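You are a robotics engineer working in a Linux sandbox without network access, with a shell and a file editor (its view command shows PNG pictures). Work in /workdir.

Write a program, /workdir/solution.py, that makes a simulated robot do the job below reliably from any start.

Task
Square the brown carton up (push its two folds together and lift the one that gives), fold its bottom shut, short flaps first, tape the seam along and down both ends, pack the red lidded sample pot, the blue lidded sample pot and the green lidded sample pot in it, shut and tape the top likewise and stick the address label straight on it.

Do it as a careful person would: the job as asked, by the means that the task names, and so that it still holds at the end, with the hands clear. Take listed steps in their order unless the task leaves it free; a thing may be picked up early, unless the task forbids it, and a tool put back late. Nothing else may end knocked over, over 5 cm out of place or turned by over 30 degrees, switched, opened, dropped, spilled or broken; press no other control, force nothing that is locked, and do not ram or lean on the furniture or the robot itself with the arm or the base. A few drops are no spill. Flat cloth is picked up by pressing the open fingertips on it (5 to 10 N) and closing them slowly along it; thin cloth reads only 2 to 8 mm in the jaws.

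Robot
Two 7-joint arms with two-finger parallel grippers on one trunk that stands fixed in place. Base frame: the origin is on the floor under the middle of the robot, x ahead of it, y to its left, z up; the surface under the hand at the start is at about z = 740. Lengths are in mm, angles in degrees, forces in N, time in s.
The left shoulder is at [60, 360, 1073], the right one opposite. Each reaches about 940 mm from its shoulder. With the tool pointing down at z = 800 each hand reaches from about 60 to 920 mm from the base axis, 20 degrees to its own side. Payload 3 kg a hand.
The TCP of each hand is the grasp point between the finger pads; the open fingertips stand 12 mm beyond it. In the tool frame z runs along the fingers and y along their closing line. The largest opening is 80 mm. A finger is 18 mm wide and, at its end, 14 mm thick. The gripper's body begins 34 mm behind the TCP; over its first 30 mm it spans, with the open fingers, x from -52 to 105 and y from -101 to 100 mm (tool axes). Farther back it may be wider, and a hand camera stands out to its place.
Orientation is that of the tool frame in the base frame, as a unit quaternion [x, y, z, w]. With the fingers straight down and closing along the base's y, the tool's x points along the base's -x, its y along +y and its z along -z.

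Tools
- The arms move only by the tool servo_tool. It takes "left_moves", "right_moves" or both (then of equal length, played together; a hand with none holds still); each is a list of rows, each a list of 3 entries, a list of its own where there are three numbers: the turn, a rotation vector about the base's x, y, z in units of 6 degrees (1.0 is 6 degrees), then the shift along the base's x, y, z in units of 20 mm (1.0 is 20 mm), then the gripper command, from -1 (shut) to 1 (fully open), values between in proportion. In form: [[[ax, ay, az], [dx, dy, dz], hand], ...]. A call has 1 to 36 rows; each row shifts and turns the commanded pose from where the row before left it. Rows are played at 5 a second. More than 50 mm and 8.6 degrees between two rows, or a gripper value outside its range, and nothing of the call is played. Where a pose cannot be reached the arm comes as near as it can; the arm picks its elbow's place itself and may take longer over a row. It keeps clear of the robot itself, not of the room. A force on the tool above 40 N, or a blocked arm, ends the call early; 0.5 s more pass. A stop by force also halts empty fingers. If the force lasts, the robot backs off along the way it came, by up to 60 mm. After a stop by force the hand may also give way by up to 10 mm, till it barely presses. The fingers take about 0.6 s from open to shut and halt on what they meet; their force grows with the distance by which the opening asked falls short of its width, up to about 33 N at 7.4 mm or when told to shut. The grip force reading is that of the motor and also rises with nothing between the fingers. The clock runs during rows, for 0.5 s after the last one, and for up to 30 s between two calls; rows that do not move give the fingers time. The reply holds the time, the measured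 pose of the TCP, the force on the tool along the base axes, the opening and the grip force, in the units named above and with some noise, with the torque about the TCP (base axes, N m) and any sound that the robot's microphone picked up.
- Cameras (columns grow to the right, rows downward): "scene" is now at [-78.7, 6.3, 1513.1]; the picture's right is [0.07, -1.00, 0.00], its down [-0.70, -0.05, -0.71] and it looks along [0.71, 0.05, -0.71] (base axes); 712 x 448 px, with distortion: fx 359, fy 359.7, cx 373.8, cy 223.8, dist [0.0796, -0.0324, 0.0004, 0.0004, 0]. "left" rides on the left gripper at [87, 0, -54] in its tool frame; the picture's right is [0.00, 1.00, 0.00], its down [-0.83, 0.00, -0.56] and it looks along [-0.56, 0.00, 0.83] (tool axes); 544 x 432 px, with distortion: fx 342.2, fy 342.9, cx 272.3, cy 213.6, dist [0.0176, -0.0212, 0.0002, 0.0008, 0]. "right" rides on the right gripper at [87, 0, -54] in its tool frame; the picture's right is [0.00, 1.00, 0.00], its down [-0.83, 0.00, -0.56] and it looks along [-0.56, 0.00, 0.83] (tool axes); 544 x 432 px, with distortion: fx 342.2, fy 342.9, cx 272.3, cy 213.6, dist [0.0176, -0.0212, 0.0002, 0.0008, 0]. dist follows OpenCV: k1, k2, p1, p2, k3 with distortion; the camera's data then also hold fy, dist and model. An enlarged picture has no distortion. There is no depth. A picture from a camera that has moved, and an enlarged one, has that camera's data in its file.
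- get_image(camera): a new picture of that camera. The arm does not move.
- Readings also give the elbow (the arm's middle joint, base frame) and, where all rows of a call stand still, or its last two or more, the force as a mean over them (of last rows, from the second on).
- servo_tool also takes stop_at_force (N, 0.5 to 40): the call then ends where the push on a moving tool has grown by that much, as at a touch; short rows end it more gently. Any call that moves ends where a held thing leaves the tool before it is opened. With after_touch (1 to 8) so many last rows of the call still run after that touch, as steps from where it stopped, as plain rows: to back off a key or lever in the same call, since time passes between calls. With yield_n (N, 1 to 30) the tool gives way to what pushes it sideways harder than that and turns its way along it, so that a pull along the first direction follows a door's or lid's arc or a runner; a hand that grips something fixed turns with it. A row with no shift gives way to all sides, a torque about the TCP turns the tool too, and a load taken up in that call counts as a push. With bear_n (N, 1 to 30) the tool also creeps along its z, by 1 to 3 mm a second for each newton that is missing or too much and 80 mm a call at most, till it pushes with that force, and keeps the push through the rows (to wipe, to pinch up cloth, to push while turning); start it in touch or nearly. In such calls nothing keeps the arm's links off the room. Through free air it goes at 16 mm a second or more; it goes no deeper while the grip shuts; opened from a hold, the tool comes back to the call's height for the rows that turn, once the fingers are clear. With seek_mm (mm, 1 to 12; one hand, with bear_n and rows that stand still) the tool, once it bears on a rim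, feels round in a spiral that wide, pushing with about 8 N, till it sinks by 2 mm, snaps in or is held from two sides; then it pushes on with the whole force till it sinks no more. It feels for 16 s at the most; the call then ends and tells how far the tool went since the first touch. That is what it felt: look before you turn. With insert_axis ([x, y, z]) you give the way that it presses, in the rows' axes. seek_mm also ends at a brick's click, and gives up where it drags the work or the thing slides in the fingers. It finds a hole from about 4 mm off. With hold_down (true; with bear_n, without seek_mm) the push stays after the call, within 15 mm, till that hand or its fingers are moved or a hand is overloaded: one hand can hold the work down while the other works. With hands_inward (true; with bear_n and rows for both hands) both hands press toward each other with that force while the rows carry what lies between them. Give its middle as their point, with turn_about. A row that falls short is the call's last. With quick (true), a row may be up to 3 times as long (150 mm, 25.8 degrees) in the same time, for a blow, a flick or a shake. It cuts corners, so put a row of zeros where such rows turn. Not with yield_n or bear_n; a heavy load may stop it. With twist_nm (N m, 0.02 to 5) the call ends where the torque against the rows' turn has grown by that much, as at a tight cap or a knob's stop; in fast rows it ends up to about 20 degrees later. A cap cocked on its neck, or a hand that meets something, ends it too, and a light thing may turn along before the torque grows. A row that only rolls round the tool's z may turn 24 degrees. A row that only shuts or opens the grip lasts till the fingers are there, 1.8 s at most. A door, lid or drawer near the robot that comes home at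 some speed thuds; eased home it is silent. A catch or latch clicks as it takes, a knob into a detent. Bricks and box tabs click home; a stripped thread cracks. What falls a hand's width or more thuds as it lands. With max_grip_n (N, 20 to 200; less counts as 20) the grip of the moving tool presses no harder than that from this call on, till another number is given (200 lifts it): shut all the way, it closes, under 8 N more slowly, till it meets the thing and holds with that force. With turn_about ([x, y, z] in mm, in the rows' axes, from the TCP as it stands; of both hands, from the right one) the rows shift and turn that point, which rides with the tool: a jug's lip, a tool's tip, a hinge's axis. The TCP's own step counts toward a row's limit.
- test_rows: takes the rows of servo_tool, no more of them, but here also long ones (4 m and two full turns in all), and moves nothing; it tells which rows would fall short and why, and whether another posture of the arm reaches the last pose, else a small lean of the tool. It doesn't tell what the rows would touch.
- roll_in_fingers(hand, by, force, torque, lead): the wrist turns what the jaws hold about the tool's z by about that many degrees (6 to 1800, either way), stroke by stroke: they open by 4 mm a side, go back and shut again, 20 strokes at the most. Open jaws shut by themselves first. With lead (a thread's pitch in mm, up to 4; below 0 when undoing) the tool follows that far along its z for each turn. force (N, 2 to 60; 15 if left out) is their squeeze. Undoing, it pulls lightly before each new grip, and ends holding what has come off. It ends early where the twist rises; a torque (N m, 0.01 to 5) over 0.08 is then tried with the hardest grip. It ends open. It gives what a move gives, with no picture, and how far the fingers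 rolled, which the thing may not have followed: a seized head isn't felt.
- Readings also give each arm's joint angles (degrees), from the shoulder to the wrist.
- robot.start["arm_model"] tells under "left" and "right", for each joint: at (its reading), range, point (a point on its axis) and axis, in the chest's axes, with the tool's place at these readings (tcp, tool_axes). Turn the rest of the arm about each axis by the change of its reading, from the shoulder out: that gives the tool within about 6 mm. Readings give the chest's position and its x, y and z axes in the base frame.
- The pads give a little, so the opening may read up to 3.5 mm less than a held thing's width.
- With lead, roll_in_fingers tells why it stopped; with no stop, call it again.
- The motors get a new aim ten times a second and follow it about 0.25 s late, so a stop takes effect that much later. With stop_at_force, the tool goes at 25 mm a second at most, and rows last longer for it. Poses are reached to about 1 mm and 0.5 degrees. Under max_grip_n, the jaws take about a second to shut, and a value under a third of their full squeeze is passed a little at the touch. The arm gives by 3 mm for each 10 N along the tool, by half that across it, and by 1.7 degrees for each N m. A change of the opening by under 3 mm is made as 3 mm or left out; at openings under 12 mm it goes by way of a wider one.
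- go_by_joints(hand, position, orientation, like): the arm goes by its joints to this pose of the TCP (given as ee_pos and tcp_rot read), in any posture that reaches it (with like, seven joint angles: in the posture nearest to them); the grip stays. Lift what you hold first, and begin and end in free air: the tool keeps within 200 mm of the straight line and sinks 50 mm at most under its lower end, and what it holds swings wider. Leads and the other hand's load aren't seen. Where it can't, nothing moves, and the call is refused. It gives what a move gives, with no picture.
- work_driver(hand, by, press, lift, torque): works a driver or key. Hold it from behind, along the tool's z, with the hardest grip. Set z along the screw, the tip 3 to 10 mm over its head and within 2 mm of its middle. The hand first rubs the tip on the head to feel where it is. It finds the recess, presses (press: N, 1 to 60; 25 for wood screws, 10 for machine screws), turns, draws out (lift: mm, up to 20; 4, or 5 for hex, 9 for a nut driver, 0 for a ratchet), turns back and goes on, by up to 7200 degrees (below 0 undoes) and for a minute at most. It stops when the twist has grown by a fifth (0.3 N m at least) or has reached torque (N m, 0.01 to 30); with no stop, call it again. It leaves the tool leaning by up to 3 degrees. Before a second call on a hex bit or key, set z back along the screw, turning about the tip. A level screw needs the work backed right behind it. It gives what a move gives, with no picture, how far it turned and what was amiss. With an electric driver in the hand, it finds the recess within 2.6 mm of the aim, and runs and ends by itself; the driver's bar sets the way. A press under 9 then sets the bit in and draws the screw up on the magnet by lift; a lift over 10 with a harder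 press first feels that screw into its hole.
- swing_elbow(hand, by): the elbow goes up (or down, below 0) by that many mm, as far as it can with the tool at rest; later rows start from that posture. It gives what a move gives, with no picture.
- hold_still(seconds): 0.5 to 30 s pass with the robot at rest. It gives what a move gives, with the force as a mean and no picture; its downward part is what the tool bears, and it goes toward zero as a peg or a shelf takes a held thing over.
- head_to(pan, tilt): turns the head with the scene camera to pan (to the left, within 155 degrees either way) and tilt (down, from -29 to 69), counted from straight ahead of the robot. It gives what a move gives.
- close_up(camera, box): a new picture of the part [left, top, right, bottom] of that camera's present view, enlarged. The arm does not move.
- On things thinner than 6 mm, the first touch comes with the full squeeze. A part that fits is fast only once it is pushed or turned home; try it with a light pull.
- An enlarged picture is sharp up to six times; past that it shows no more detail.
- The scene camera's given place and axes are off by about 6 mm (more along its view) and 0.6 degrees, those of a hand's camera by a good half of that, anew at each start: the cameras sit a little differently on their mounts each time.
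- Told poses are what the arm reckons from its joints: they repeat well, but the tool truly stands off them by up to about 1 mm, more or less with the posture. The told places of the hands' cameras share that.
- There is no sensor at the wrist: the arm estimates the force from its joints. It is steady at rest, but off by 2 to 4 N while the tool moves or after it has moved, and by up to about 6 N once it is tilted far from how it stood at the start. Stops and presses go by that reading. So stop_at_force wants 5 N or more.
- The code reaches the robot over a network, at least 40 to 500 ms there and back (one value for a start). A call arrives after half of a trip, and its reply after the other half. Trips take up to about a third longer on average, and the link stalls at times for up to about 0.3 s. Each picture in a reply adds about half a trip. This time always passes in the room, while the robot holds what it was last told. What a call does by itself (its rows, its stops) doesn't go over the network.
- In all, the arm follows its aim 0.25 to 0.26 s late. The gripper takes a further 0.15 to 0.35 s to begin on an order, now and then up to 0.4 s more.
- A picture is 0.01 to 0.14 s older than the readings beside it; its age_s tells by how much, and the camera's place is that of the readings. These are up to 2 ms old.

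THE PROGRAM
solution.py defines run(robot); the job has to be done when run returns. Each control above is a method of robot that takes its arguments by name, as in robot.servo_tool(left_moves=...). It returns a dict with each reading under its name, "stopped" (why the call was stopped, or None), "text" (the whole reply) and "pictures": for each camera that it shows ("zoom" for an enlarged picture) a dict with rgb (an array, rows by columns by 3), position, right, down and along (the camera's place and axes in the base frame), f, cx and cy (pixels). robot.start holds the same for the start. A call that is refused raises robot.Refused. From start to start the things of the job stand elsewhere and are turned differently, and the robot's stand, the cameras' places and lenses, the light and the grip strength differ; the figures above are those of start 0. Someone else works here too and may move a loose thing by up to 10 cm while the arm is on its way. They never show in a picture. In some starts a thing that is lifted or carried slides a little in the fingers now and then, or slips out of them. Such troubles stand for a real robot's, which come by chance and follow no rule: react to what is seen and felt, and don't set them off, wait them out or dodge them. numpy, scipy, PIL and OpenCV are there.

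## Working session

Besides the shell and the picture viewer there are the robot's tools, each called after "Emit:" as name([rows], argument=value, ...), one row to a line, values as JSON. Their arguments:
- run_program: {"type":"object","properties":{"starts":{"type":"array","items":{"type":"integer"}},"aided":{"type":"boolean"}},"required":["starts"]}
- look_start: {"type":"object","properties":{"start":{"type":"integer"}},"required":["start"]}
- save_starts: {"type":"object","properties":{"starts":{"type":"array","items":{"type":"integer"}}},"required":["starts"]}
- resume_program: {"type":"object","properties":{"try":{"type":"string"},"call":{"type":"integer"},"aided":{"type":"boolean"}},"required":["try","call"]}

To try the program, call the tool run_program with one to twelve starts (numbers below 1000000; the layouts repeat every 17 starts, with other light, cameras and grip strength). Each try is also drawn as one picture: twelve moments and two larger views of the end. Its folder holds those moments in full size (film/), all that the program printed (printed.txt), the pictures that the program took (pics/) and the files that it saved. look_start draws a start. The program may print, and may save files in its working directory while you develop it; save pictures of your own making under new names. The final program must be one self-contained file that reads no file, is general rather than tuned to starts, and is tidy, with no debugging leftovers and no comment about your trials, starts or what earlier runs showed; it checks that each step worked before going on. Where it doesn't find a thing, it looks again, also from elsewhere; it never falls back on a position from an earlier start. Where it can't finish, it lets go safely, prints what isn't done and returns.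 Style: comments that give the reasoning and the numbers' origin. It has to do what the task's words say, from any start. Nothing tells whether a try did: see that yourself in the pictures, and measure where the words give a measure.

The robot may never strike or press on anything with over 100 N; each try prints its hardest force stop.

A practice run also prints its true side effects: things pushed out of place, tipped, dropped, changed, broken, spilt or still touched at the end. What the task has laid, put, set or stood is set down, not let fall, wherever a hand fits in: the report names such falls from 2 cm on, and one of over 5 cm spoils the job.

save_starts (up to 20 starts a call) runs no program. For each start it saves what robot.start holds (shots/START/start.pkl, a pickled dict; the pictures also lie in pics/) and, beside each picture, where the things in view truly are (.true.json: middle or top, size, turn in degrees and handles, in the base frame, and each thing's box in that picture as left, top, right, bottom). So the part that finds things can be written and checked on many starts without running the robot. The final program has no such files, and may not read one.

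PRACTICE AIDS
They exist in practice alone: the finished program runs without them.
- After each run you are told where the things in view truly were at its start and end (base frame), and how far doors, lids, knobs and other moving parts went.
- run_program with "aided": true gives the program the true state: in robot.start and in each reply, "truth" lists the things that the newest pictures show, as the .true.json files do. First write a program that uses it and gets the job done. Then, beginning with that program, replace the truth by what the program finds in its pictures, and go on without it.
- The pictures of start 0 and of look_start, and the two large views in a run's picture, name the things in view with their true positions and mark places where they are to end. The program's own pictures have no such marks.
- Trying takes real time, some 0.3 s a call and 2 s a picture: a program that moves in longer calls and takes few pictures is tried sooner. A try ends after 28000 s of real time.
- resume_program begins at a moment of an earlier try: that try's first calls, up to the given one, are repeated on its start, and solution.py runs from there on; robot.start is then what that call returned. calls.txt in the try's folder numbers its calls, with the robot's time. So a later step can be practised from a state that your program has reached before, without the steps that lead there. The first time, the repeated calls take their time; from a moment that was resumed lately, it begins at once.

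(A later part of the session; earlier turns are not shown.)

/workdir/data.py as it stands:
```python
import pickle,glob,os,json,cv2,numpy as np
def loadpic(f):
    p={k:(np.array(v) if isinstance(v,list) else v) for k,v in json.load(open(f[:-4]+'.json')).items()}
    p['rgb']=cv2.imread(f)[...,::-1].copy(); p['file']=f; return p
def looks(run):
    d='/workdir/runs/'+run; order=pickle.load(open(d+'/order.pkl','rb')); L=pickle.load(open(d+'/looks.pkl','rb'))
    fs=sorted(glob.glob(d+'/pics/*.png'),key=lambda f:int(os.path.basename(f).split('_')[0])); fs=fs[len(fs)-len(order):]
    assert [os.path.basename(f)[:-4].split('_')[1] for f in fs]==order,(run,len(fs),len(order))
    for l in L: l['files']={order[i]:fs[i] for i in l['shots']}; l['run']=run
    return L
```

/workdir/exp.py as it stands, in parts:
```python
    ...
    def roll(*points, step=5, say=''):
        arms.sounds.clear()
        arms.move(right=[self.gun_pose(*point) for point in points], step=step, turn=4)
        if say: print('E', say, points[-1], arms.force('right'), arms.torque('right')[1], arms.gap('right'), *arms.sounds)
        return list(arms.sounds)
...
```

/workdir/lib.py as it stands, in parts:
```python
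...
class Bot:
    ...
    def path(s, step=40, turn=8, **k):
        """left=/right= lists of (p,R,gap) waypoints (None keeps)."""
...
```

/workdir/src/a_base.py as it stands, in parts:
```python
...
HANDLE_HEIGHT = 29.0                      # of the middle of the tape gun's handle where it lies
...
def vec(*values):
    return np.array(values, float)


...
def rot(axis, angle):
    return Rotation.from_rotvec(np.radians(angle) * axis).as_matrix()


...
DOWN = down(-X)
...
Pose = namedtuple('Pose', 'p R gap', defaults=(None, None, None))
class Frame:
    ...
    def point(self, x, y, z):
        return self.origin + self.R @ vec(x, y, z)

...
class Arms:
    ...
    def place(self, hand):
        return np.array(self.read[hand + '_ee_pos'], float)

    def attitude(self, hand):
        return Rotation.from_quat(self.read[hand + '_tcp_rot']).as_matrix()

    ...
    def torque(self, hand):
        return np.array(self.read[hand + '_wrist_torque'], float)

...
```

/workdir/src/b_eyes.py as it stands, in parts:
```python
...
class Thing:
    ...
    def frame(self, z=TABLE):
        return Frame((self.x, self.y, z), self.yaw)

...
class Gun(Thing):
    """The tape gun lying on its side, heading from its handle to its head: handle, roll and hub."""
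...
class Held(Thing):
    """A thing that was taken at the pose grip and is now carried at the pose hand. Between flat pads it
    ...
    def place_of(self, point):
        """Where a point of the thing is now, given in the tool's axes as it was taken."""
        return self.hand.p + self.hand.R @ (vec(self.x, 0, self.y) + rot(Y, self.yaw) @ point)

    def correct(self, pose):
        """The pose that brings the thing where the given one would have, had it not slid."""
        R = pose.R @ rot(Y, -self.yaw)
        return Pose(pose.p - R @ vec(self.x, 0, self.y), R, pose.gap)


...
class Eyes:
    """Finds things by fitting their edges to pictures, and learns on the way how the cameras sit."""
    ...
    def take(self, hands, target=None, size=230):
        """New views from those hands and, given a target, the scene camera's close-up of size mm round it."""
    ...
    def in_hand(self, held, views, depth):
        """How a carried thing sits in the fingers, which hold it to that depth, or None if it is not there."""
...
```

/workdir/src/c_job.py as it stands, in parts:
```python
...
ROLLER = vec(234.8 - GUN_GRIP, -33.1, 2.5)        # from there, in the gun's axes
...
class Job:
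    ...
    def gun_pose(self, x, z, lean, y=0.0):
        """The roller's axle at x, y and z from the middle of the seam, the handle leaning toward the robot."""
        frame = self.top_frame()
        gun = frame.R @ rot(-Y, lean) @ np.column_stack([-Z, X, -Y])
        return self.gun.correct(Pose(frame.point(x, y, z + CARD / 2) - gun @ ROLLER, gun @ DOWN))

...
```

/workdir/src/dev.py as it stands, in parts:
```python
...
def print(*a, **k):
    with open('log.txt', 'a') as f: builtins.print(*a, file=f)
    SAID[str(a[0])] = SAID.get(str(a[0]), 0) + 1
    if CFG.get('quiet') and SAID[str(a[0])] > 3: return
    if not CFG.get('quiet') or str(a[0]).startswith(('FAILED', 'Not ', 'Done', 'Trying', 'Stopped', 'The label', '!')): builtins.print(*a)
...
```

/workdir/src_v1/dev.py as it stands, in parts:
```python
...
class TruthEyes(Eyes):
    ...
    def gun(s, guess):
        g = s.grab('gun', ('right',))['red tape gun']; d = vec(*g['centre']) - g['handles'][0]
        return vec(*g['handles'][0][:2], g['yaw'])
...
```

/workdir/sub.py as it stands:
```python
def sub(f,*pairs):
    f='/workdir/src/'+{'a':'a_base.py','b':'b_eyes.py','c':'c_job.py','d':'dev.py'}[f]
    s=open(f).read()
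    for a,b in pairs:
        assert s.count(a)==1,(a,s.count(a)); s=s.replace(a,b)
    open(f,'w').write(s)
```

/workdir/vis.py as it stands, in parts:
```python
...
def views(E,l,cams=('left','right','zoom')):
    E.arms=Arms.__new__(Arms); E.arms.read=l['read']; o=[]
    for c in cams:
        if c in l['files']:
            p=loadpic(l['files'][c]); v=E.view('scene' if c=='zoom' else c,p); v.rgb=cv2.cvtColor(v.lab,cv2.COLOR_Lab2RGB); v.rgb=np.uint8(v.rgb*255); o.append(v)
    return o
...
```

```bash
cd /workdir && sed -n 260,520p src/b_eyes.py
```

```text
class View:
    """A picture without lens distortion, its edges and colours, the camera that took it and the solids
    that stood in its way."""

    BINS = 8

    def __init__(self, camera, picture, mount, blocks):
        self.camera, self.mount, self.blocks = camera, mount, blocks
        self.eye = np.array(picture['position'], float)
        self.axes = np.array([picture[name] for name in ('right', 'down', 'along')], float)
        self.focal = vec(picture['f'], picture.get('fy') or picture['f'])
        self.centre = vec(picture['cx'], picture['cy'])
        rgb = np.ascontiguousarray(picture['rgb'], np.uint8)
        if picture.get('dist') is not None:
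            lens = np.array([[self.focal[0], 0, self.centre[0]], [0, self.focal[1], self.centre[1]], [0, 0, 1]])
            rgb = cv2.undistort(rgb, lens, np.array(picture['dist'], float))
        self.size = vec(*rgb.shape[1::-1])
        if camera in SIDE:      # a hand's own fingertips show from 0.28 focal lengths below the centre
            self.size[1] = self.centre[1] + 0.28 * self.focal[1]
        self.lab = cv2.GaussianBlur(cv2.cvtColor(rgb.astype(np.float32) / 255, cv2.COLOR_RGB2Lab), (0, 0), 0.8)
        dx, dy = (cv2.Sobel(self.lab, cv2.CV_32F, *order, scale=1 / 8) for order in ((1, 0), (0, 1)))
        # Products of the colour gradients: they give the contrast across any direction.
        self.slopes = cv2.GaussianBlur(np.dstack([(dx * dx).sum(2), (dx * dy).sum(2), (dy * dy).sum(2)]), (0, 0), 0.6)
        # Most of a picture is plain, so a low quantile of the contrast measures its grain.
        self.grain = max(np.sqrt(np.percentile(self.slopes[..., 0] + self.slopes[..., 2], 25)), 0.3)
        self._distances, self._maps = None, {}

    def local(self, points):
        """Points in the camera's axes, corrected for how it sits on its mount."""
        seen = (points - self.eye) @ self.axes.T - self.mount[:3]
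        return seen - np.cross(np.radians(self.mount[3:]), seen)

    def pixels(self, seen):
        return self.centre + self.focal * seen[..., :2] / np.maximum(seen[..., 2:], 1)

    def project(self, points):
        return self.pixels(self.local(points))

    def normals(self, points, ways):
        along = self.project(points + ways) - self.project(points)
        return along[:, ::-1] * (1, -1) / (np.linalg.norm(along, axis=1)[:, None] + 1e-9)

    def inside(self, pixels):
        u, v = pixels[..., 0], pixels[..., 1]
        return (u > 5) & (v > 5) & (u < self.size[0] - 6) & (v < self.size[1] - 6)

    def shows(self, points, solids):
        shown = self.inside(self.project(points))
        shown[shown] = ~hidden(points[shown], self.eye, solids + self.blocks)
        return shown

    def edge_map(self, blur):
        """For each direction, how much nearer a pixel is to such an edge than its surroundings are."""
        if self._distances is None:
            xx, xy, yy = cv2.split(self.slopes)
            angle, contrast = np.arctan2(2 * xy, xx - yy) / 2, np.sqrt(xx + yy) / self.grain * 20
            dx, dy = (np.int16(contrast * part) for part in (np.cos(angle), np.sin(angle)))
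            edges = cv2.Canny(dx, dy, 40, 70, L2gradient=True) > 0
            self._distances = [
                cv2.distanceTransform(np.uint8(~edges | (abs(nearest(np.degrees(angle), way, 180) - way) > 20)),
                                      cv2.DIST_L2, 3) for way in np.arange(self.BINS) * 180 / self.BINS]
        if blur not in self._maps:
            near = [np.exp(-0.5 * (np.minimum(distance, 5 * blur) / blur) ** 2) for distance in self._distances]
            self._maps[blur] = np.array([m - 0.7 * cv2.blur(m, (8 * blur + 9,) * 2) for m in near], np.float16)
        return self._maps[blur]

    def colour_map(self, colour):
        """From 0 to 1, how much each pixel has that colour."""
        if colour not in self._maps:
            light, a, b = cv2.split(self.lab)
            chroma = np.hypot(a, b)
            if colour == 'white':
                match = np.clip((light - 50) / 15, 0, 1) * np.clip((16 - chroma) / 6, 0, 1)
            else:
                hue, spread, least = COLOURS[colour]
                off = abs(nearest(np.degrees(np.arctan2(b, a)), hue, 360) - hue)
                match = np.clip((spread - off) / 10, 0, 1) * np.clip((chroma - least) / 6, 0, 1)
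            self._maps[colour] = match
        return self._maps[colour]

    def edges_near(self, pixels, normals, blur):
        """How far along its normal each pixel is from an edge that runs its way, and how sure that is."""
        reach = int(2.5 * blur + 2)
        shifts = np.arange(-reach, reach + 1)
        at = np.float32(pixels[:, None] + shifts[:, None] * normals[:, None])
        xx, xy, yy = np.moveaxis(cv2.remap(self.slopes, at[..., 0], at[..., 1], cv2.INTER_LINEAR), 2, 0)
        u, v = normals[:, :1], normals[:, 1:]
        across = np.maximum(u * u * xx + 2 * u * v * xy + v * v * yy, 0)
        contrast = np.sqrt(across) / self.grain
        before, here, after = contrast[:, :-2], contrast[:, 1:-1], contrast[:, 2:]
        peak = (here > before) & (here >= after)
        offsets = shifts[1:-1] + peak * (after - before) / (2 * np.maximum(2 * here - before - after, 1e-6))
        aligned = (across / (xx + yy + 1e-9))[:, 1:-1] ** 6
        weights = peak * aligned * here ** 2 / (here ** 2 + 9) * np.exp(-0.5 * (offsets / blur) ** 2)
        total = weights.sum(1)
        return (weights * offsets).sum(1) / (total + 1e-9), np.minimum(total, 1)


def fitness(solids, views, blur_mm, fixed=(), shifts=np.zeros((1, 3)), turns=(0,), pivot=np.zeros(3)):
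    """How well the solids match the views in edges and colour, for each turn about the pivot (rows) and
    each shift (columns). The fixed solids only hide them."""
    size = max(np.linalg.norm(solid.axes) for solid in solids)
    edges, faces = Marks(solids, size / 6), Marks(solids, size / 4, faces=True)
    colours = np.array([solid.colour or '' for solid in solids])[faces.index]
    score = np.zeros((len(turns), len(shifts)))
    for view in views:
        moved = np.float32(view.local(pivot + shifts) - view.local(pivot))[:, None]
        blur = int(np.clip(round(blur_mm * view.focal[0] / np.linalg.norm(solids[0].centre - view.eye)), 1, 16))
        for marks in (edges, faces):
            points, ways = marks.on(solids)
            shown = ~hidden(points, view.eye, solids + list(fixed))
            if marks is faces:
                shown &= colours != ''
            if not shown.any():
                continue
            if marks is faces:
                names, layer = np.unique(colours[shown], return_inverse=True)
                maps = np.array([view.colour_map(name) for name in names]) * 0.4
            else:
                maps = view.edge_map(blur)
            for row, turn in enumerate(turns):
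                R = rot(Z, turn)
                turned = (points[shown] - pivot) @ R.T + pivot
                if marks is edges:
                    u, v = view.normals(turned, ways[shown] @ R.T).T
                    layer = np.round(np.arctan2(v, u) / np.pi * view.BINS).astype(int) % view.BINS
                pixels = view.pixels(np.float32(view.local(turned)) + moved)
                inside = view.inside(pixels)
                u, v = np.moveaxis((pixels * inside[..., None] + 0.5).astype(np.int32), 2, 0)
                score[row] += (maps[layer, v, u] * inside).mean(1, dtype=np.float32)
    return score / len(views)


def search(guess, views, reach, turn=0.0, fixed=()):
    """The best match within reach (along x and y) and turn of the guess: a coarse grid first, then a
    fine one round each of its three best places. Returns the thing and its fitness."""
    def tried(thing, reach, turn, step):
        xs, ys = (np.arange(-int(r / step), int(r / step) + 1) * step for r in np.broadcast_to(reach, 2))
        shifts = np.array(list(product(xs, ys, [0])))
        turns = steps(-turn, turn, step / 2) if turn and 'yaw' in thing.freedoms else [0.0]
        score = fitness(thing.solids(), views, 0.8 * step, fixed, shifts, turns, thing.frame().origin)
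        while True:
            row, column = np.unravel_index(score.argmax(), score.shape)
            dx, dy, _ = shifts[column]
            yield replace(thing, x=thing.x + dx, y=thing.y + dy, yaw=thing.yaw + turns[row]), score.max()
            score[:, np.linalg.norm(shifts - shifts[column], axis=1) < 2.5 * step] = -1

    step = 6.0 if isinstance(guess, Pot) else 12.0
    coarse = tried(guess, reach, turn, step)
    return max((next(tried(next(coarse)[0], step, min(turn, step / 2), step / 4)) for _ in range(3)),
               key=lambda found: found[1])


def flap_angle(carton, name, views):
    """The angle at which that flap matches best. Other edges of the carton can pass for a flap's, so an
    angle far from the expected one has to win by a margin."""
    def match(angle):
        solids = replace(carton, **{name: angle}).solids()
        flap = solids.pop(3 * ('right', 'far', 'left', 'near').index(name) + 1)
        return fitness([flap], views, 3, solids)[0, 0] + 0.15 * np.exp(-((angle - getattr(carton, name)) / 20) ** 2)

    return max(np.arange(-90, SHUT + 1, 6), key=match)


class Eyes:
    """Finds things by fitting their edges to pictures, and learns on the way how the cameras sit."""

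    def __init__(self, arms):
        self.arms, self.scene = arms, None
        self.mounts = np.zeros((len(CAMERAS), 6))
        # The stated errors of the cameras' places and axes, as an information matrix.
        errors = np.array([[3, 3, 4, .3, .3, .3]] * 2 + [[5, 5, 9, .5, .5, .5]])
        self.known = np.diag(errors.ravel() ** -2.0)

    def view(self, camera, picture):
        blocks = [solid for hand in SIDE if hand != camera for solid in arm_solids(self.arms, hand)]
        return View(camera, picture, self.mounts[CAMERAS.index(camera)], blocks)

    def take(self, hands, target=None, size=230):
        """New views from those hands and, given a target, the scene camera's close-up of size mm round it."""
        robot = self.arms.robot
        views = [self.view(hand, robot.get_image(camera=hand)['pictures'][hand]) for hand in hands]
        if target is not None:
            scene = self.scene = self.scene or self.view('scene', robot.get_image(camera='scene')['pictures']['scene'])
            centre, half = scene.project(target), size * scene.focal / scene.local(target)[2] * (1, 0.75)
            box = np.clip([centre - half, centre + half], 0, scene.size).astype(int).ravel().tolist()
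            views.append(self.view('scene', robot.close_up(camera='scene', box=box)['pictures']['zoom']))
        return views

    def find(self, guesses, views, reach=36, turn=12, fixed=()):
        """The guess that matches best, fitted to the views, or None if even that one is not there."""
        thing, _ = max((search(guess, views, reach, turn, fixed) for guess in guesses), key=lambda found: found[1])
        (thing,), (share,) = self.refine([thing], views, fixed)
        best = max(fitness(thing.solids(), [view], 3, fixed)[0, 0] for view in views)
        return thing if share > 0.25 and best > thing.least else None

    def still_there(self, thing, views, fixed=()):
        """Whether the thing is where it was, from views that may show only a part of it."""
        (seen,), (share,) = self.refine([thing], views, fixed)
        return share > 0.3 and seen.apart(thing) < 8

    def in_hand(self, held, views, depth):
        """How a carried thing sits in the fingers, which hold it to that depth, or None if it is not there."""
        slides = product(range(-12, 13, 6), range(-6, depth + 1, 6), range(-24, 25, 6))
        guesses = sorted((replace(held, x=x, y=y, yaw=yaw) for x, y, yaw in slides),
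                         key=lambda guess: fitness(guess.solids(), views, 5)[0, 0])
        fits = [self.refine([guess], views, blurs=(8, 6, 5, 4, 3, 2, 2, 1.5, 1)) for guess in guesses[-5:]]
        (held,), (share,) = max(fits, key=lambda fit: fit[1][0])
        return held if share > 0.3 else None

    def refine(self, things, views, fixed=(), blurs=(5, 4, 3, 3, 2, 2, 1.5, 1, 1), learn=False):
        """Pulls the things' edges onto the nearest edges in the views (Gauss-Newton, with the search
        narrowing). Returns the things and the share of each one's edges that were found."""
        things = list(things)
        free = [(index, name) for index, thing in enumerate(things) for name in thing.freedoms]
        size = len(free) + self.mounts.size
        mounts = self.mounts.copy()
        marks = [Marks(thing.solids(), 9 if isinstance(thing, Carton) else 4) for thing in things]
        for blur in blurs:
            shapes = [thing.solids() for thing in things]
            normal, pull = np.zeros((size, size)), np.zeros(size)
            found, sought = np.zeros(len(things)), np.zeros(len(things))
            for index, thing in enumerate(things):
                points, ways = marks[index].on(shapes[index])
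                nudged = {column: marks[index].on(replace(thing, **{name: getattr(thing, name) + 0.1}).solids())[0]
                          for column, (owner, name) in enumerate(free) if owner == index}
                for view in views:
                    shown = view.shows(points, sum(shapes, list(fixed)))
                    if shown.sum() < 5:
                        continue
                    seen, normals = view.local(points[shown]), view.normals(points[shown], ways[shown])
                    pixels, scale = view.pixels(seen), max(1.0, view.focal[0] / 700)
                    offsets, weights = view.edges_near(pixels, normals, blur * scale)
                    changed = {column: view.local(others[shown]) for column, others in nudged.items()}
                    changes = [*np.eye(3), *(np.cross(np.radians(axis), seen) for axis in np.eye(3))]
                    for column, change in enumerate(changes, len(free) + 6 * CAMERAS.index(view.camera)):
                        changed[column] = seen - 0.1 * change
                    slopes = np.zeros((len(pixels), size))
                    for column, others in changed.items():
                        slopes[:, column] = ((view.pixels(others) - pixels) * normals).sum(1) / 0.1
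                    found[index] += weights.sum()
                    sought[index] += len(weights)
                    # Neighbouring marks err alike, so a view counts as no more than 25 readings good to a pixel.
                    weights = weights * min(0.3, 25 / len(weights)) / scale ** 2
                    normal += slopes.T @ (slopes * weights[:, None])
                    pull += slopes.T @ (offsets * weights)
            normal += np.diag([0.02] * len(free) + [0] * self.mounts.size)
            normal[len(free):, len(free):] += self.known
            pull[len(free):] -= self.known @ (self.mounts - mounts).ravel()
            step = np.linalg.solve(normal, pull)
            for (index, name), change in zip(free, step):
                things[index] = replace(things[index], **{name: getattr(things[index], name) + change})
            self.mounts += step[len(free):].reshape(self.mounts.shape)
        if learn:
            self.known = np.linalg.inv(np.linalg.inv(normal)[len(free):, len(free):])
        else:
            self.mounts[:] = mounts
        return things, found / np.maximum(sought, 30)
```

```bash
cd /workdir && python3 - <<'P'
from sub import sub
sub('c',("""        for x in (106, 102, 98):
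            roll((126, 30, -15), (126, tail, -15), step=20)
            free = arms.torque('right')[1]
            far = roll((x, tail, -15), (x, -12, -15), (125, -8, -15))
""","""        # The tape takes from 3 N on, about all that weak jaws can push across the gun before they are pried
        # open. They keep that up only while they are pried further, so the push deepens on the way up.
        for x in (106, 102, 98):
            roll((126, 30, -10), (126, tail, -10), step=20)
            free = arms.torque('right')[1]
            far = roll((x, tail, -10), (x - 6, -12, -10), (125, -8, -10))
"""),
("""        seen = self.eyes.in_hand(before, self.eyes.take((), before.hand.p, 260), 24)
""","""        views = self.eyes.take((), before.hand.p, 260)
        seen = self.eyes.in_hand(before, views, range(-12, 67, 6), range(-6, 25, 6))
"""),
("""            if self.gun.y < 10:         # else too little of the pads is left on the handle
""","""            if max(self.gun.x, self.gun.y) < 10:        # else the pads are too far back, or half off the handle
"""),
("""            seen = self.eyes.in_hand(replace(held, hand=arms.aim['left']), self.eyes.take(['right']), 6)
""","""            views = self.eyes.take(['right'])
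            seen = self.eyes.in_hand(replace(held, hand=arms.aim['left']), views, range(-12, 13, 6), (-6, 0, 6))
"""),
("""        arms, high = self.arms, self.gun_pose(0, 40, 0).p[2]
""","""        arms, high = self.arms, self.gun_pose(0, 70, 0).p[2]
"""))
sub('b',('''    def in_hand(self, held, views, depth):
        """How a carried thing sits in the fingers, which hold it to that depth, or None if it is not there."""
        slides = product(range(-12, 13, 6), range(-6, depth + 1, 6), range(-24, 25, 6))
''','''    def in_hand(self, held, views, xs, ys):
        """How a carried thing sits in the fingers, given the slides it may have made, or None if it is gone."""
        slides = product(xs, ys, range(-24, 25, 6))
'''))
P
cat t11.py
```

```text
from vis import *
import time,random
from multiprocessing import Pool
DOWNm=DOWN
def one(run):
    out=[]
    try: L=looks(run)
    except Exception as e: return []
    for i,l in enumerate(L):
        if l['who'][-1]=='tape' and 'zoom' in l['files'] and L[i-1]['kind']=='gun aside':
            E=Eyes(None); E.mounts[:]=l['mounts']; E.known=l['known']; V=views(E,l,('zoom',))
            gun=Gun(600,-350,0); rest=gun.frame(gun.foot+HANDLE_HEIGHT-2); grip=Pose(rest.point(58,0,0),rest.R@DOWN,44)
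            hand=Pose(E.arms.place('right'),E.arms.attitude('right'),0)
            g=L[i-1]['T'].get('red tape gun')
            if not g: continue
            R,p=hand.R,hand.p; h,c=R.T@(vec(*g['handles'][0])-p),R.T@(vec(*g['centre'])-p); d=h-c; yaw=-np.degrees(np.arctan2(d[2],d[0])); t=h-rot(Y,yaw)@vec(58,0,-2)
            true=Held(t[0],t[2],yaw,gun,grip,hand); ROLLER=DOWN.T@vec(176.8,-33.1,2.5); rt=true.carry(hand,ROLLER)
            row=[]
            for dx,dy,dyaw in((0,0,0),(0,20,0),(-8,12,5),(6,5,-8)):
                fake=Held(dx,dy,dyaw).correct(hand); t0=time.time()
                s=E.in_hand(Held(0,0,0,gun,grip,fake),V,24)
                row.append(R.T@(s.carry(fake,ROLLER)-rt) if s else vec(99,99,99))
            out.append((run,np.array(row)[:,[0,2]].ravel(),time.time()-t0))
    return out
runs=[os.path.basename(d) for d in sorted(glob.glob('runs/0[89]*'))]
with Pool(6) as P:
    for o in P.map(one,runs):
        for r,e,t in o: print(r,e,'%.1fs'%t)
```

```bash
cd /workdir && cat > t11.py <<'P'
from vis import *
import time,random
from multiprocessing import Pool
def one(run):
    out=[]
    try: L=looks(run)
    except Exception as e: return []
    for i,l in enumerate(L):
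        if l['who'][-1]=='inspect_gun' and 'zoom' in l['files'] and L[i-1]['kind']=='gun aside' and l['kind']=='inspect_gun':
            E=Eyes(None); E.mounts[:]=l['mounts']; E.known=l['known']; V=views(E,l,('zoom',))
            gun=Gun(600,-350,0); rest=gun.frame(gun.foot+HANDLE_HEIGHT-2); grip=Pose(rest.point(62,0,0),rest.R@DOWN,44)
            hand=Pose(E.arms.place('right'),E.arms.attitude('right'),0)
            g=L[i-1]['T'].get('red tape gun')
            if not g: continue
            R,p=hand.R,hand.p; h,c=R.T@(vec(*g['handles'][0])-p),R.T@(vec(*g['centre'])-p); d=h-c; yaw=-np.degrees(np.arctan2(d[2],d[0])); t=h-rot(Y,yaw)@vec(62,0,-2)
            true=Held(t[0],t[2],yaw,gun,grip,hand); ROLLER=DOWN.T@vec(172.8,-33.1,2.5); rt=true.place_of(ROLLER)
            row=[]
            for dx,dy,dyaw in((0,0,0),(-55,5,3),(20,0,0)):
                fake=Held(dx,dy,dyaw).correct(hand); t0=time.time()
                s=E.in_hand(Held(0,0,0,gun,grip,fake),V,range(-66,25,6),range(-6,25,6))
                row.append(R.T@(s.place_of(ROLLER)-rt) if s else vec(99,99,99))
            out.append((run,np.array(row)[:,[0,2]].ravel(),time.time()-t0))
    return out
runs=[os.path.basename(d) for d in sorted(glob.glob('runs/10[01]*'))]
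with Pool(6) as P:
    A=[x for o in P.map(one,runs) for x in o]
E=np.array([a[1] for a in A]); print(len(A), 'mean',E.mean(0),'max',abs(E).max(0),'t',np.mean([a[2] for a in A]))
for r,e,t in A:
    if abs(e).max()>5: print(r,e)
P
python3 t11.py; python3 -c "
import numpy as np; print(np.array([[-1,0,0],[0,1,0],[0,0,-1]]).T@[172.8,-33,2.5])"
```

```text
51 mean [-0.   1.4 -0.   1.4 -0.5  1.4] max [ 3.6  4.6  3.3  4.6 14.2  4.6] t 7.398573440663955
101_start28 [ -1.8   1.5  -1.7   1.5 -14.2   1.5]
[-172.8  -33.    -2.5]
```

```bash
cd /workdir && python3 - <<'P'
from sub import sub
sub('c',("range(-12, 67, 6)","range(-66, 13, 6)"),("max(self.gun.x, self.gun.y) < 10: ","max(-self.gun.x, self.gun.y) < 10:"))
P
./mk quiet; grep -n "self.gun.y) < 10" solution.py
```

```text
1423:            if max(-self.gun.x, self.gun.y) < 10:       # else the pads are too far back, or half off the handle
```

Emit:
run_program(starts=[18,29,30,32,33,27], aided=true)

```text
start 18: the program ran to its end; ended at 891 s after 383 calls; force stops 0; side effects: none; picture: runs/110_start18/film.png
truly, at the start (base frame, mm): brown carton middle [714.0, 65.0, 742.0], turned -94.0 degrees; red lidded sample pot middle [594.0, -214.0, 770.0], turned -96.0 degrees; brown carton inside top [665.0, 68.0, 813.0], turned -94.0 degrees; blue lidded sample pot middle [673.0, -222.0, 770.0], turned -96.0 degrees; green lidded sample pot middle [752.0, -230.0, 770.0], turned -96.0 degrees; address label middle [689.0, 310.0, 823.0], turned -83.0 degrees; brown carton right bottom flap middle [615.0, -99.0, 744.0], turned to -0.0 degrees (shut 90.0, open 0.0); red tape gun middle [698.0, -350.0, 777.0], turned -6.0 degrees; brown carton back bottom flap middle [613.0, -68.0,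 751.0], turned to 0.0 degrees (shut 90.0, open 0.0); sample board middle [709.0, -311.0, 744.0], turned -96.0 degrees; brown carton left bottom flap middle [629.0, 101.0, 748.0], turned to 0.0 degrees (shut 90.0, open 0.0); brown carton front bottom flap middle [623.0, 71.0, 742.0], turned to 0.0 degrees (shut 90.0, open 0.0); brown carton right wall middle [702.0, -105.0, 744.0], turned to 2.0 degrees (shut 90.0, open 0.0); brown carton back wall middle [704.0, -75.0, 751.0], turned to 178.0 degrees (shut 90.0, open 0.0); label feeder middle [722.0, 314.0, 785.0], turned -83.0 degrees; brown carton left wall middle [716.0, 95.0, 748.0], turned to 2.0 degrees (shut 90.0, open 0.0)
truly, at the end (base frame, mm): brown carton middle [657.0, -63.0, 797.0], turned 176.0 degrees; address label middle [660.0, 39.0, 855.0], turned -95.0 degrees; red tape gun middle [682.0, -341.0, 777.0], turned -6.0 degrees; label feeder middle [722.0, 314.0, 785.0], turned -82.0 degrees; sample board middle [709.0, -312.0, 744.0], turned -96.0 degrees; label board middle [706.0, 312.0, 744.0], turned -82.0 degrees; brown carton front top flap middle [660.0, -27.0, 853.0], turned to 90.1 degrees (shut 90.0, open 0.0); brown carton right top flap middle [594.0, 16.0, 849.0], turned to 89.9 degrees (shut 90.0, open 0.0); brown carton back top flap middle [659.0, 45.0, 853.0], turned to 90.3 degrees (shut 90.0, open 0.0); brown carton back wall middle [662.0, 81.0, 797.0], turned to 92.7 degrees (shut 90.0, open 0.0); brown carton left top flap middle [726.0, 2.0, 849.0], turned to 89.9 degrees (shut 90.0, open 0.0); brown carton right wall middle [558.0, 17.0, 797.0], turned to 87.3 degrees (shut 90.0, open 0.0)
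truly, parts that move: brown carton right bottom flap turns from 90 (shut) to 0 (open) degrees: -0 at the start, -0 to 172 on the way, 89.7 at the end; brown carton back bottom flap turns from 90 (shut) to 0 (open) degrees: 0 at the start, 0 to 90.4 on the way, 90 at the end; brown carton left bottom flap turns from 90 (shut) to 0 (open) degrees: 0 at the start, 0 to 172 on the way, 89.7 at the end; brown carton front bottom flap turns from 90 (shut) to 0 (open) degrees: 0 at the start, -0.3 to 90.4 on the way, 90 at the end; brown carton right wall turns from 90 (shut) to 0 (open) degrees: 2 at the start, 2 to 135 on the way, 87.3 at the end; brown carton back wall turns from 90 (shut) to 0 (open) degrees: 178 at the start, 45 to 178 on the way, 92.7 at the end; brown carton left wall turns from 90 (shut) to 0 (open) degrees: 2 at the start, 2 to 135 on the way, 87.3 at the end; brown carton right top flap turns from 90 (shut) to 0 (open) degrees: -0 at the start, -109.7 to 138.1 on the way, 89.9 at the end
!  look turn_over end [651.2 2.3 -2.6 89.8] err [-1.8 -4.7 -0.3 -0.2] <<< q 0.41
! gone tape gun [ 592.1 -358.7 -3.7] err [ 1.1 -4.7 2.3] <<< q 0.26 d 1.5
The label lies 0 degrees off the line of the carton.
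Done.

start 29: the program ran to its end; ended at 926 s after 425 calls; force stops 0; side effects: none; picture: runs/110_start29/film.png
truly, at the start (base frame, mm): brown carton middle [693.0, 78.0, 742.0], turned -85.0 degrees; red lidded sample pot middle [580.0, -227.0, 770.0], turned -88.0 degrees; brown carton inside top [643.0, 73.0, 813.0], turned -85.0 degrees; blue lidded sample pot middle [660.0, -224.0, 770.0], turned -88.0 degrees; green lidded sample pot middle [739.0, -222.0, 770.0], turned -88.0 degrees; address label middle [728.0, 318.0, 823.0], turned -111.0 degrees; label feeder middle [758.0, 306.0, 785.0], turned -111.0 degrees; red tape gun middle [701.0, -348.0, 777.0], turned 2.0 degrees; label board middle [743.0, 312.0, 744.0], turned -111.0 degrees; sample board middle [708.0, -308.0, 744.0], turned -88.0 degrees; brown carton right bottom flap middle [621.0, -99.0, 744.0], turned to -0.0 degrees (shut 90.0, open 0.0); brown carton back bottom flap middle [614.0, -70.0, 751.0], turned to 0.0 degrees (shut 90.0, open 0.0); brown carton left bottom flap middle [603.0, 100.0, 748.0], turned to 0.0 degrees (shut 90.0, open 0.0); brown carton left wall middle [690.0, 108.0, 748.0], turned to 2.0 degrees (shut 90.0, open 0.0); brown carton front bottom flap middle [602.0, 70.0, 742.0], turned to 0.0 degrees (shut 90.0, open 0.0); brown carton right wall middle [708.0, -92.0, 744.0], turned to 2.0 degrees (shut 90.0, open 0.0)
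truly, at the end (base frame, mm): brown carton middle [604.0, -75.0, 797.0], turned 177.0 degrees; address label middle [728.0, 318.0, 823.0], turned -111.0 degrees; red tape gun middle [735.0, -346.0, 777.0], turned 2.0 degrees; label feeder middle [758.0, 306.0, 785.0], turned -111.0 degrees; sample board middle [707.0, -310.0, 744.0], turned -89.0 degrees; brown carton front top flap middle [606.0, -40.0, 853.0], turned to 90.3 degrees (shut 90.0, open 0.0); label board middle [743.0, 312.0, 744.0], turned -111.0 degrees; brown carton right top flap middle [539.0, 2.0, 849.0], turned to 90.0 degrees (shut 90.0, open 0.0); brown carton left top flap middle [671.0, -9.0, 849.0], turned to 90.0 degrees (shut 90.0, open 0.0); brown carton back top flap middle [604.0, 33.0, 853.0], turned to 90.3 degrees (shut 90.0, open 0.0); brown carton back wall middle [605.0, 68.0, 797.0], turned to 92.7 degrees (shut 90.0, open 0.0); brown carton right wall middle [503.0, 2.0, 797.0], turned to 87.3 degrees (shut 90.0, open 0.0); brown carton front bottom flap middle [606.0, -40.0, 742.0], turned to 90.0 degrees (shut 90.0, open 0.0)
truly, parts that move: brown carton right bottom flap turns from 90 (shut) to 0 (open) degrees: -0 at the start, -0 to 172 on the way, 89.7 at the end; brown carton back bottom flap turns from 90 (shut) to 0 (open) degrees: 0 at the start, 0 to 90.4 on the way, 90 at the end; brown carton left bottom flap turns from 90 (shut) to 0 (open) degrees: 0 at the start, 0 to 172 on the way, 89.7 at the end; brown carton left wall turns from 90 (shut) to 0 (open) degrees: 2 at the start, 2 to 135 on the way, 87.3 at the end; brown carton front bottom flap turns from 90 (shut) to 0 (open) degrees: 0 at the start, -0.3 to 90.3 on the way, 90 at the end; brown carton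 right wall turns from 90 (shut) to 0 (open) degrees: 2 at the start, 2 to 135 on the way, 87.3 at the end; brown carton back wall turns from 90 (shut) to 0 (open) degrees: 178 at the start, 45 to 178 on the way, 92.7 at the end; brown carton left top flap turns from 90 (shut) to 0 (open) degrees: 0 at the start, -107.7 to 137.2 on the way, 90 at the end
!   slid gun mid [-4.5 -1.   0.9] y 1 22.4 FL [-1.   2.4 16. ] [610.0, -76.0, 866.0]
Trying again: the tape does not take on the far wall.
!   slid gun mid [-5.8 -0.5  1.9] y 2 22.4 FL [-2.4  3.9 23. ] [603.0, -75.0, 797.0]
Trying again: the tape does not take on the far wall.
FAILED 10 (Failed(Failed('the tape does not take on the far wall')), [822, 48])

start 30: the program ran to its end; ended at 1147 s after 474 calls; force stops 0; side effects: none; picture: runs/110_start30/film.png
truly, at the start (base frame, mm): brown carton middle [675.0, 62.0, 742.0], turned -95.0 degrees; red lidded sample pot middle [572.0, -240.0, 770.0], turned -89.0 degrees; brown carton inside top [625.0, 66.0, 813.0], turned -95.0 degrees; blue lidded sample pot middle [652.0, -238.0, 770.0], turned -89.0 degrees; green lidded sample pot middle [732.0, -237.0, 770.0], turned -89.0 degrees; address label middle [715.0, 286.0, 823.0], turned -66.0 degrees; label feeder middle [745.0, 300.0, 785.0], turned -66.0 degrees; label board middle [730.0, 293.0, 744.0], turned -66.0 degrees; red tape gun middle [692.0, -362.0, 777.0], turned 1.0 degrees; sample board middle [698.0, -322.0, 744.0], turned -89.0 degrees; brown carton right wall middle [661.0, -108.0, 744.0], turned to 2.0 degrees (shut 90.0, open 0.0); brown carton left bottom flap middle [590.0, 99.0, 748.0], turned to 0.0 degrees (shut 90.0, open 0.0); brown carton left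 wall middle [677.0, 92.0, 748.0], turned to 2.0 degrees (shut 90.0, open 0.0); brown carton right bottom flap middle [574.0, -100.0, 744.0], turned to -0.0 degrees (shut 90.0, open 0.0); brown carton back wall middle [663.0, -77.0, 751.0], turned to 178.0 degrees (shut 90.0, open 0.0); brown carton back bottom flap middle [572.0, -70.0, 751.0], turned to 0.0 degrees (shut 90.0, open 0.0)
truly, at the end (base frame, mm): brown carton middle [608.0, -91.0, 797.0], turned 178.0 degrees; address label middle [715.0, 286.0, 823.0], turned -66.0 degrees; red tape gun middle [660.0, -359.0, 777.0], turned 0.0 degrees; label feeder middle [745.0, 300.0, 785.0], turned -66.0 degrees; brown carton front top flap middle [609.0, -55.0, 853.0], turned to 90.2 degrees (shut 90.0, open 0.0); sample board middle [697.0, -324.0, 744.0], turned -89.0 degrees; label board middle [730.0, 293.0, 744.0], turned -66.0 degrees; brown carton right top flap middle [541.0, -16.0, 849.0], turned to 89.9 degrees (shut 90.0, open 0.0); brown carton left top flap middle [673.0, -22.0, 849.0], turned to 89.9 degrees (shut 90.0, open 0.0); brown carton back top flap middle [605.0, 17.0, 853.0], turned to 90.3 degrees (shut 90.0, open 0.0); brown carton right wall middle [505.0, -16.0, 797.0], turned to 87.3 degrees (shut 90.0, open 0.0); brown carton back wall middle [606.0, 53.0, 797.0], turned to 92.7 degrees (shut 90.0, open 0.0); brown carton front bottom flap middle [609.0, -55.0, 742.0], turned to 90.0 degrees (shut 90.0, open 0.0); brown carton left wall middle [709.0, -22.0, 797.0], turned to 87.3 degrees (shut 90.0, open 0.0)
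truly, parts that move: brown carton right wall turns from 90 (shut) to 0 (open) degrees: 2 at the start, 2 to 135 on the way, 87.3 at the end; brown carton left bottom flap turns from 90 (shut) to 0 (open) degrees: 0 at the start, 0 to 172 on the way, 89.7 at the end; brown carton left wall turns from 90 (shut) to 0 (open) degrees: 2 at the start, 2 to 135 on the way, 87.3 at the end; brown carton right bottom flap turns from 90 (shut) to 0 (open) degrees: -0 at the start, -0 to 172 on the way, 89.7 at the end; brown carton back wall turns from 90 (shut) to 0 (open) degrees: 178 at the start, 45 to 178 on the way, 92.7 at the end; brown carton back bottom flap turns from 90 (shut) to 0 (open) degrees: 0 at the start, 0 to 90.4 on the way, 90 at the end; brown carton right top flap turns from 90 (shut) to 0 (open) degrees: -0 at the start, -108.6 to 136.7 on the way, 89.9 at the end; brown carton front bottom flap turns from 90 (shut) to 0 (open) degrees: 0 at the start, -0.1 to 90.4 on the way, 90 at the end
!   slid gun mid [-2.4  0.1  1.3] y 0 22.0 FL [ 0.1 -0.8 14.5] [605.0, -92.0, 866.0]
!   roller moved 7.7
Trying again: the tape does not run along the seam from wall to wall in one piece.
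!   slid gun lifted [-6.7  0.9  5.5] y -0 22.0 FL [ 0.7  0.3 18.5] [606.0, -91.0, 797.0]
!   slid gun aside [-7.   2.7 11.9] y 0 22.0 FL [-0.2  0.6 19.6] [606.0, -91.0, 797.0]
!   roller moved 44.9
Trying again: the tape does not run along the seam from wall to wall in one piece.
FAILED 10 (Failed(Failed('the tape does not run along the seam from wall to wall in one piece')), [822, 48])

start 32: the program ran to its end; ended at 1173 s after 487 calls; force stops 0; side effects: none; picture: runs/110_start32/film.png
truly, at the start (base frame, mm): brown carton middle [735.0, 50.0, 742.0], turned -86.0 degrees; red lidded sample pot middle [574.0, -250.0, 770.0], turned -85.0 degrees; brown carton inside top [686.0, 46.0, 813.0], turned -86.0 degrees; blue lidded sample pot middle [654.0, -243.0, 770.0], turned -85.0 degrees; green lidded sample pot middle [734.0, -236.0, 770.0], turned -85.0 degrees; address label middle [646.0, 283.0, 823.0], turned -94.0 degrees; label feeder middle [679.0, 281.0, 785.0], turned -94.0 degrees; label board middle [663.0, 282.0, 744.0], turned -94.0 degrees; brown carton left bottom flap middle [646.0, 73.0, 748.0], turned to 0.0 degrees (shut 90.0, open 0.0); brown carton right bottom flap middle [660.0, -126.0, 744.0], turned to -0.0 degrees (shut 90.0, open 0.0); brown carton back bottom flap middle [654.0, -96.0, 751.0], turned to 0.0 degrees (shut 90.0, open 0.0); red tape gun middle [703.0, -364.0, 777.0], turned 5.0 degrees; sample board middle [706.0, -324.0, 744.0], turned -85.0 degrees; brown carton left wall middle [733.0, 80.0, 748.0], turned to 2.0 degrees (shut 90.0, open 0.0); brown carton front bottom flap middle [644.0, 43.0, 742.0], turned to 0.0 degrees (shut 90.0, open 0.0); brown carton back wall middle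 [745.0, -90.0, 751.0], turned to 178.0 degrees (shut 90.0, open 0.0)
truly, at the end (base frame, mm): brown carton middle [611.0, -104.0, 797.0], turned 179.0 degrees; address label middle [646.0, 283.0, 823.0], turned -94.0 degrees; label feeder middle [679.0, 281.0, 785.0], turned -94.0 degrees; red tape gun middle [689.0, -370.0, 777.0], turned 5.0 degrees; brown carton front top flap middle [612.0, -68.0, 853.0], turned to 90.2 degrees (shut 90.0, open 0.0); label board middle [663.0, 282.0, 744.0], turned -94.0 degrees; sample board middle [706.0, -324.0, 744.0], turned -85.0 degrees; brown carton right top flap middle [543.0, -29.0, 849.0], turned to 90.0 degrees (shut 90.0, open 0.0); brown carton left top flap middle [676.0, -35.0, 849.0], turned to 90.0 degrees (shut 90.0, open 0.0); brown carton back top flap middle [607.0, 4.0, 853.0], turned to 90.3 degrees (shut 90.0, open 0.0); brown carton right wall middle [508.0, -30.0, 797.0], turned to 87.3 degrees (shut 90.0, open 0.0); brown carton left wall middle [711.0, -34.0, 797.0], turned to 87.3 degrees (shut 90.0, open 0.0); brown carton back wall middle [608.0, 40.0, 797.0], turned to 92.7 degrees (shut 90.0, open 0.0)
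truly, parts that move: brown carton left bottom flap turns from 90 (shut) to 0 (open) degrees: 0 at the start, 0 to 172 on the way, 89.7 at the end; brown carton right bottom flap turns from 90 (shut) to 0 (open) degrees: -0 at the start, -0 to 172 on the way, 89.7 at the end; brown carton back bottom flap turns from 90 (shut) to 0 (open) degrees: 0 at the start, 0 to 90.4 on the way, 90 at the end; brown carton left wall turns from 90 (shut) to 0 (open) degrees: 2 at the start, 2 to 135 on the way, 87.3 at the end; brown carton front bottom flap turns from 90 (shut) to 0 (open) degrees: 0 at the start, 0 to 90.4 on the way, 90 at the end; brown carton back wall turns from 90 (shut) to 0 (open) degrees: 178 at the start, 45 to 178 on the way, 92.7 at the end; brown carton right wall turns from 90 (shut) to 0 (open) degrees: 2 at the start, 2 to 135 on the way, 87.3 at the end; brown carton left top flap turns from 90 (shut) to 0 (open) degrees: 0 at the start, -107.5 to 137 on the way, 90 at the end
!   slid gun aside [-2.8 -0.3  6.1] y -0 22.1 FL [ 0.6 -2.2 13.2] [607.0, -105.0, 866.0]
!   roller moved 17.0
!   slid gun mid [-8.6 -0.1  5.8] y 4 23.0 FL [ 0.9 -2.6 16.2] [607.0, -105.0, 866.0]
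!  look turn_over end [653.3 -35.3 -2.8 89.9] err [-0.2 -4.8 0.1 -0.1] <<< q 0.38
!   slid pot held [-10.5   1.1  21. ] 22 47.0
! gone blue pot [ 653.6 -244.5 0. ] err [36.6 90.5 0. ] <<< q 0.02 d 1.3
!   roller moved 49.6
Trying again: the tape does not run along the seam from wall to wall in one piece.
!   roller moved 16.9
Trying again: the tape does not run along the seam from wall to wall in one piece.
FAILED 10 (Failed(Failed('the tape does not take on the far wall')), [822, 48])

start 33: the program ran to its end; ended at 798 s after 361 calls; force stops 0; side effects: none; picture: runs/110_start33/film.png
truly, at the start (base frame, mm): brown carton middle [692.0, 73.0, 742.0], turned -87.0 degrees; red lidded sample pot middle [574.0, -241.0, 770.0], turned -90.0 degrees; brown carton inside top [643.0, 70.0, 813.0], turned -87.0 degrees; blue lidded sample pot middle [654.0, -241.0, 770.0], turned -90.0 degrees; green lidded sample pot middle [734.0, -240.0, 770.0], turned -90.0 degrees; address label middle [684.0, 306.0, 823.0], turned -100.0 degrees; brown carton left bottom flap middle [604.0, 99.0, 748.0], turned to 0.0 degrees (shut 90.0, open 0.0); brown carton front bottom flap middle [601.0, 68.0, 742.0], turned to 0.0 degrees (shut 90.0, open 0.0); brown carton left wall middle [691.0, 103.0, 748.0], turned to 2.0 degrees (shut 90.0, open 0.0); label feeder middle [717.0, 300.0, 785.0], turned -100.0 degrees; red tape gun middle [693.0, -365.0, 777.0], turned 0.0 degrees; label board middle [701.0, 303.0, 744.0], turned -100.0 degrees; brown carton back bottom flap middle [608.0, -71.0, 751.0], turned to 0.0 degrees (shut 90.0, open 0.0); sample board middle [700.0, -325.0, 744.0], turned -90.0 degrees; brown carton left top flap middle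 [778.0, 107.0, 748.0], turned to 0.0 degrees (shut 90.0, open 0.0); brown carton front top flap middle [784.0, 77.0, 742.0], turned to 0.0 degrees (shut 90.0, open 0.0)
truly, at the end (base frame, mm): brown carton middle [660.0, -90.0, 797.0], turned 177.0 degrees; address label middle [659.0, 13.0, 855.0], turned -93.0 degrees; red tape gun middle [692.0, -369.0, 777.0], turned 0.0 degrees; label feeder middle [718.0, 300.0, 785.0], turned -100.0 degrees; sample board middle [700.0, -326.0, 744.0], turned -90.0 degrees; brown carton front top flap middle [661.0, -55.0, 853.0], turned to 90.2 degrees (shut 90.0, open 0.0); label board middle [702.0, 302.0, 744.0], turned -100.0 degrees; brown carton right top flap middle [593.0, -14.0, 849.0], turned to 89.9 degrees (shut 90.0, open 0.0); brown carton left top flap middle [726.0, -23.0, 849.0], turned to 89.9 degrees (shut 90.0, open 0.0); brown carton right wall middle [558.0, -14.0, 797.0], turned to 87.2 degrees (shut 90.0, open 0.0); brown carton back top flap middle [658.0, 18.0, 853.0], turned to 90.2 degrees (shut 90.0, open 0.0); brown carton back wall middle [659.0, 54.0, 797.0], turned to 92.8 degrees (shut 90.0, open 0.0)
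truly, parts that move: brown carton left bottom flap turns from 90 (shut) to 0 (open) degrees: 0 at the start, 0 to 172 on the way, 89.7 at the end; brown carton front bottom flap turns from 90 (shut) to 0 (open) degrees: 0 at the start, -0.2 to 90.4 on the way, 90 at the end; brown carton left wall turns from 90 (shut) to 0 (open) degrees: 2 at the start, 2 to 135 on the way, 87.2 at the end; brown carton back bottom flap turns from 90 (shut) to 0 (open) degrees: 0 at the start, 0 to 90.3 on the way, 90 at the end; brown carton left top flap turns from 90 (shut) to 0 (open) degrees: 0 at the start, -109.1 to 134 on the way, 89.9 at the end; brown carton front top flap turns from 90 (shut) to 0 (open) degrees: 0 at the start, -123.4 to 90.3 on the way, 90.2 at the end; brown carton right bottom flap turns from 90 (shut) to 0 (open) degrees: -0 at the start, -0 to 172 on the way, 89.7 at the end; brown carton right wall turns from 90 (shut) to 0 (open) degrees: 2 at the start, 2 to 135 on the way, 87.2 at the end
! SHORT 241 ('park', 848) ['oached as far as the arm can: row 1 (row 1: joint 7 at its end (1 is at the shoulder); short by 19.0 mm and 0.0 degrees)'] [41.5, 39.5, -21.3, 72.9, 26.8, 67.1, 102.0] [79.6, 0.8, -43.0, 131.9, 15.4, 40.5, 118.9]
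The label lies 0 degrees off the line of the carton.
Done.

start 27: the program ran to its end; ended at 790 s after 361 calls; force stops 0; side effects: none; picture: runs/110_start27/film.png
truly, at the start (base frame, mm): brown carton middle [675.0, 57.0, 742.0], turned -92.0 degrees; red lidded sample pot middle [587.0, -212.0, 770.0], turned -92.0 degrees; brown carton inside top [626.0, 59.0, 813.0], turned -92.0 degrees; blue lidded sample pot middle [667.0, -215.0, 770.0], turned -92.0 degrees; green lidded sample pot middle [746.0, -218.0, 770.0], turned -92.0 degrees; address label middle [757.0, 294.0, 823.0], turned -97.0 degrees; brown carton left bottom flap middle [589.0, 90.0, 748.0], turned to 0.0 degrees (shut 90.0, open 0.0); red tape gun middle [700.0, -341.0, 777.0], turned -2.0 degrees; sample board middle [708.0, -302.0, 744.0], turned -92.0 degrees; brown carton front bottom flap middle [584.0, 60.0, 742.0], turned to 0.0 degrees (shut 90.0, open 0.0); brown carton left wall middle [676.0, 87.0, 748.0], turned to 2.0 degrees (shut 90.0, open 0.0); brown carton right bottom flap middle [583.0, -110.0, 744.0], turned to -0.0 degrees (shut 90.0, open 0.0); label feeder middle [790.0, 290.0, 785.0], turned -97.0 degrees; brown carton back bottom flap middle [580.0, -80.0, 751.0], turned to 0.0 degrees (shut 90.0, open 0.0); label board middle [774.0, 292.0, 744.0], turned -97.0 degrees; brown carton right wall middle [671.0, -113.0, 744.0], turned to 2.0 degrees (shut 90.0, open 0.0)
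truly, at the end (base frame, mm): brown carton middle [657.0, -56.0, 797.0], turned 175.0 degrees; address label middle [659.0, 45.0, 855.0], turned -95.0 degrees; red tape gun middle [699.0, -340.0, 777.0], turned -2.0 degrees; sample board middle [707.0, -303.0, 744.0], turned -93.0 degrees; label feeder middle [790.0, 290.0, 785.0], turned -97.0 degrees; brown carton front top flap middle [660.0, -20.0, 853.0], turned to 90.2 degrees (shut 90.0, open 0.0); label board middle [774.0, 292.0, 744.0], turned -97.0 degrees; brown carton back top flap middle [659.0, 52.0, 853.0], turned to 90.3 degrees (shut 90.0, open 0.0); brown carton back wall middle [662.0, 88.0, 797.0], turned to 92.8 degrees (shut 90.0, open 0.0); brown carton right top flap middle [593.0, 23.0, 849.0], turned to 90.0 degrees (shut 90.0, open 0.0); brown carton left top flap middle [725.0, 9.0, 849.0], turned to 90.0 degrees (shut 90.0, open 0.0)
truly, parts that move: brown carton left bottom flap turns from 90 (shut) to 0 (open) degrees: 0 at the start, 0 to 172 on the way, 89.7 at the end; brown carton front bottom flap turns from 90 (shut) to 0 (open) degrees: 0 at the start, -0.1 to 90.4 on the way, 90 at the end; brown carton left wall turns from 90 (shut) to 0 (open) degrees: 2 at the start, 2 to 135 on the way, 87.2 at the end; brown carton right bottom flap turns from 90 (shut) to 0 (open) degrees: -0 at the start, -0 to 172 on the way, 89.7 at the end; brown carton back bottom flap turns from 90 (shut) to 0 (open) degrees: 0 at the start, 0 to 90.4 on the way, 90 at the end; brown carton right wall turns from 90 (shut) to 0 (open) degrees: 2 at the start, 2 to 135 on the way, 87.2 at the end; brown carton back wall turns from 90 (shut) to 0 (open) degrees: 178 at the start, 45 to 178 on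 the way, 92.8 at the end; brown carton right top flap turns from 90 (shut) to 0 (open) degrees: -0 at the start, -108.9 to 139.3 on the way, 90 at the end
!   slid gun mid [ 0.3 -1.6  0.6] y 1 21.9 FL [ 0.5 -1.4 15.6] [603.0, -60.0, 797.0]
The label lies 0 degrees off the line of the carton.
Done.
```

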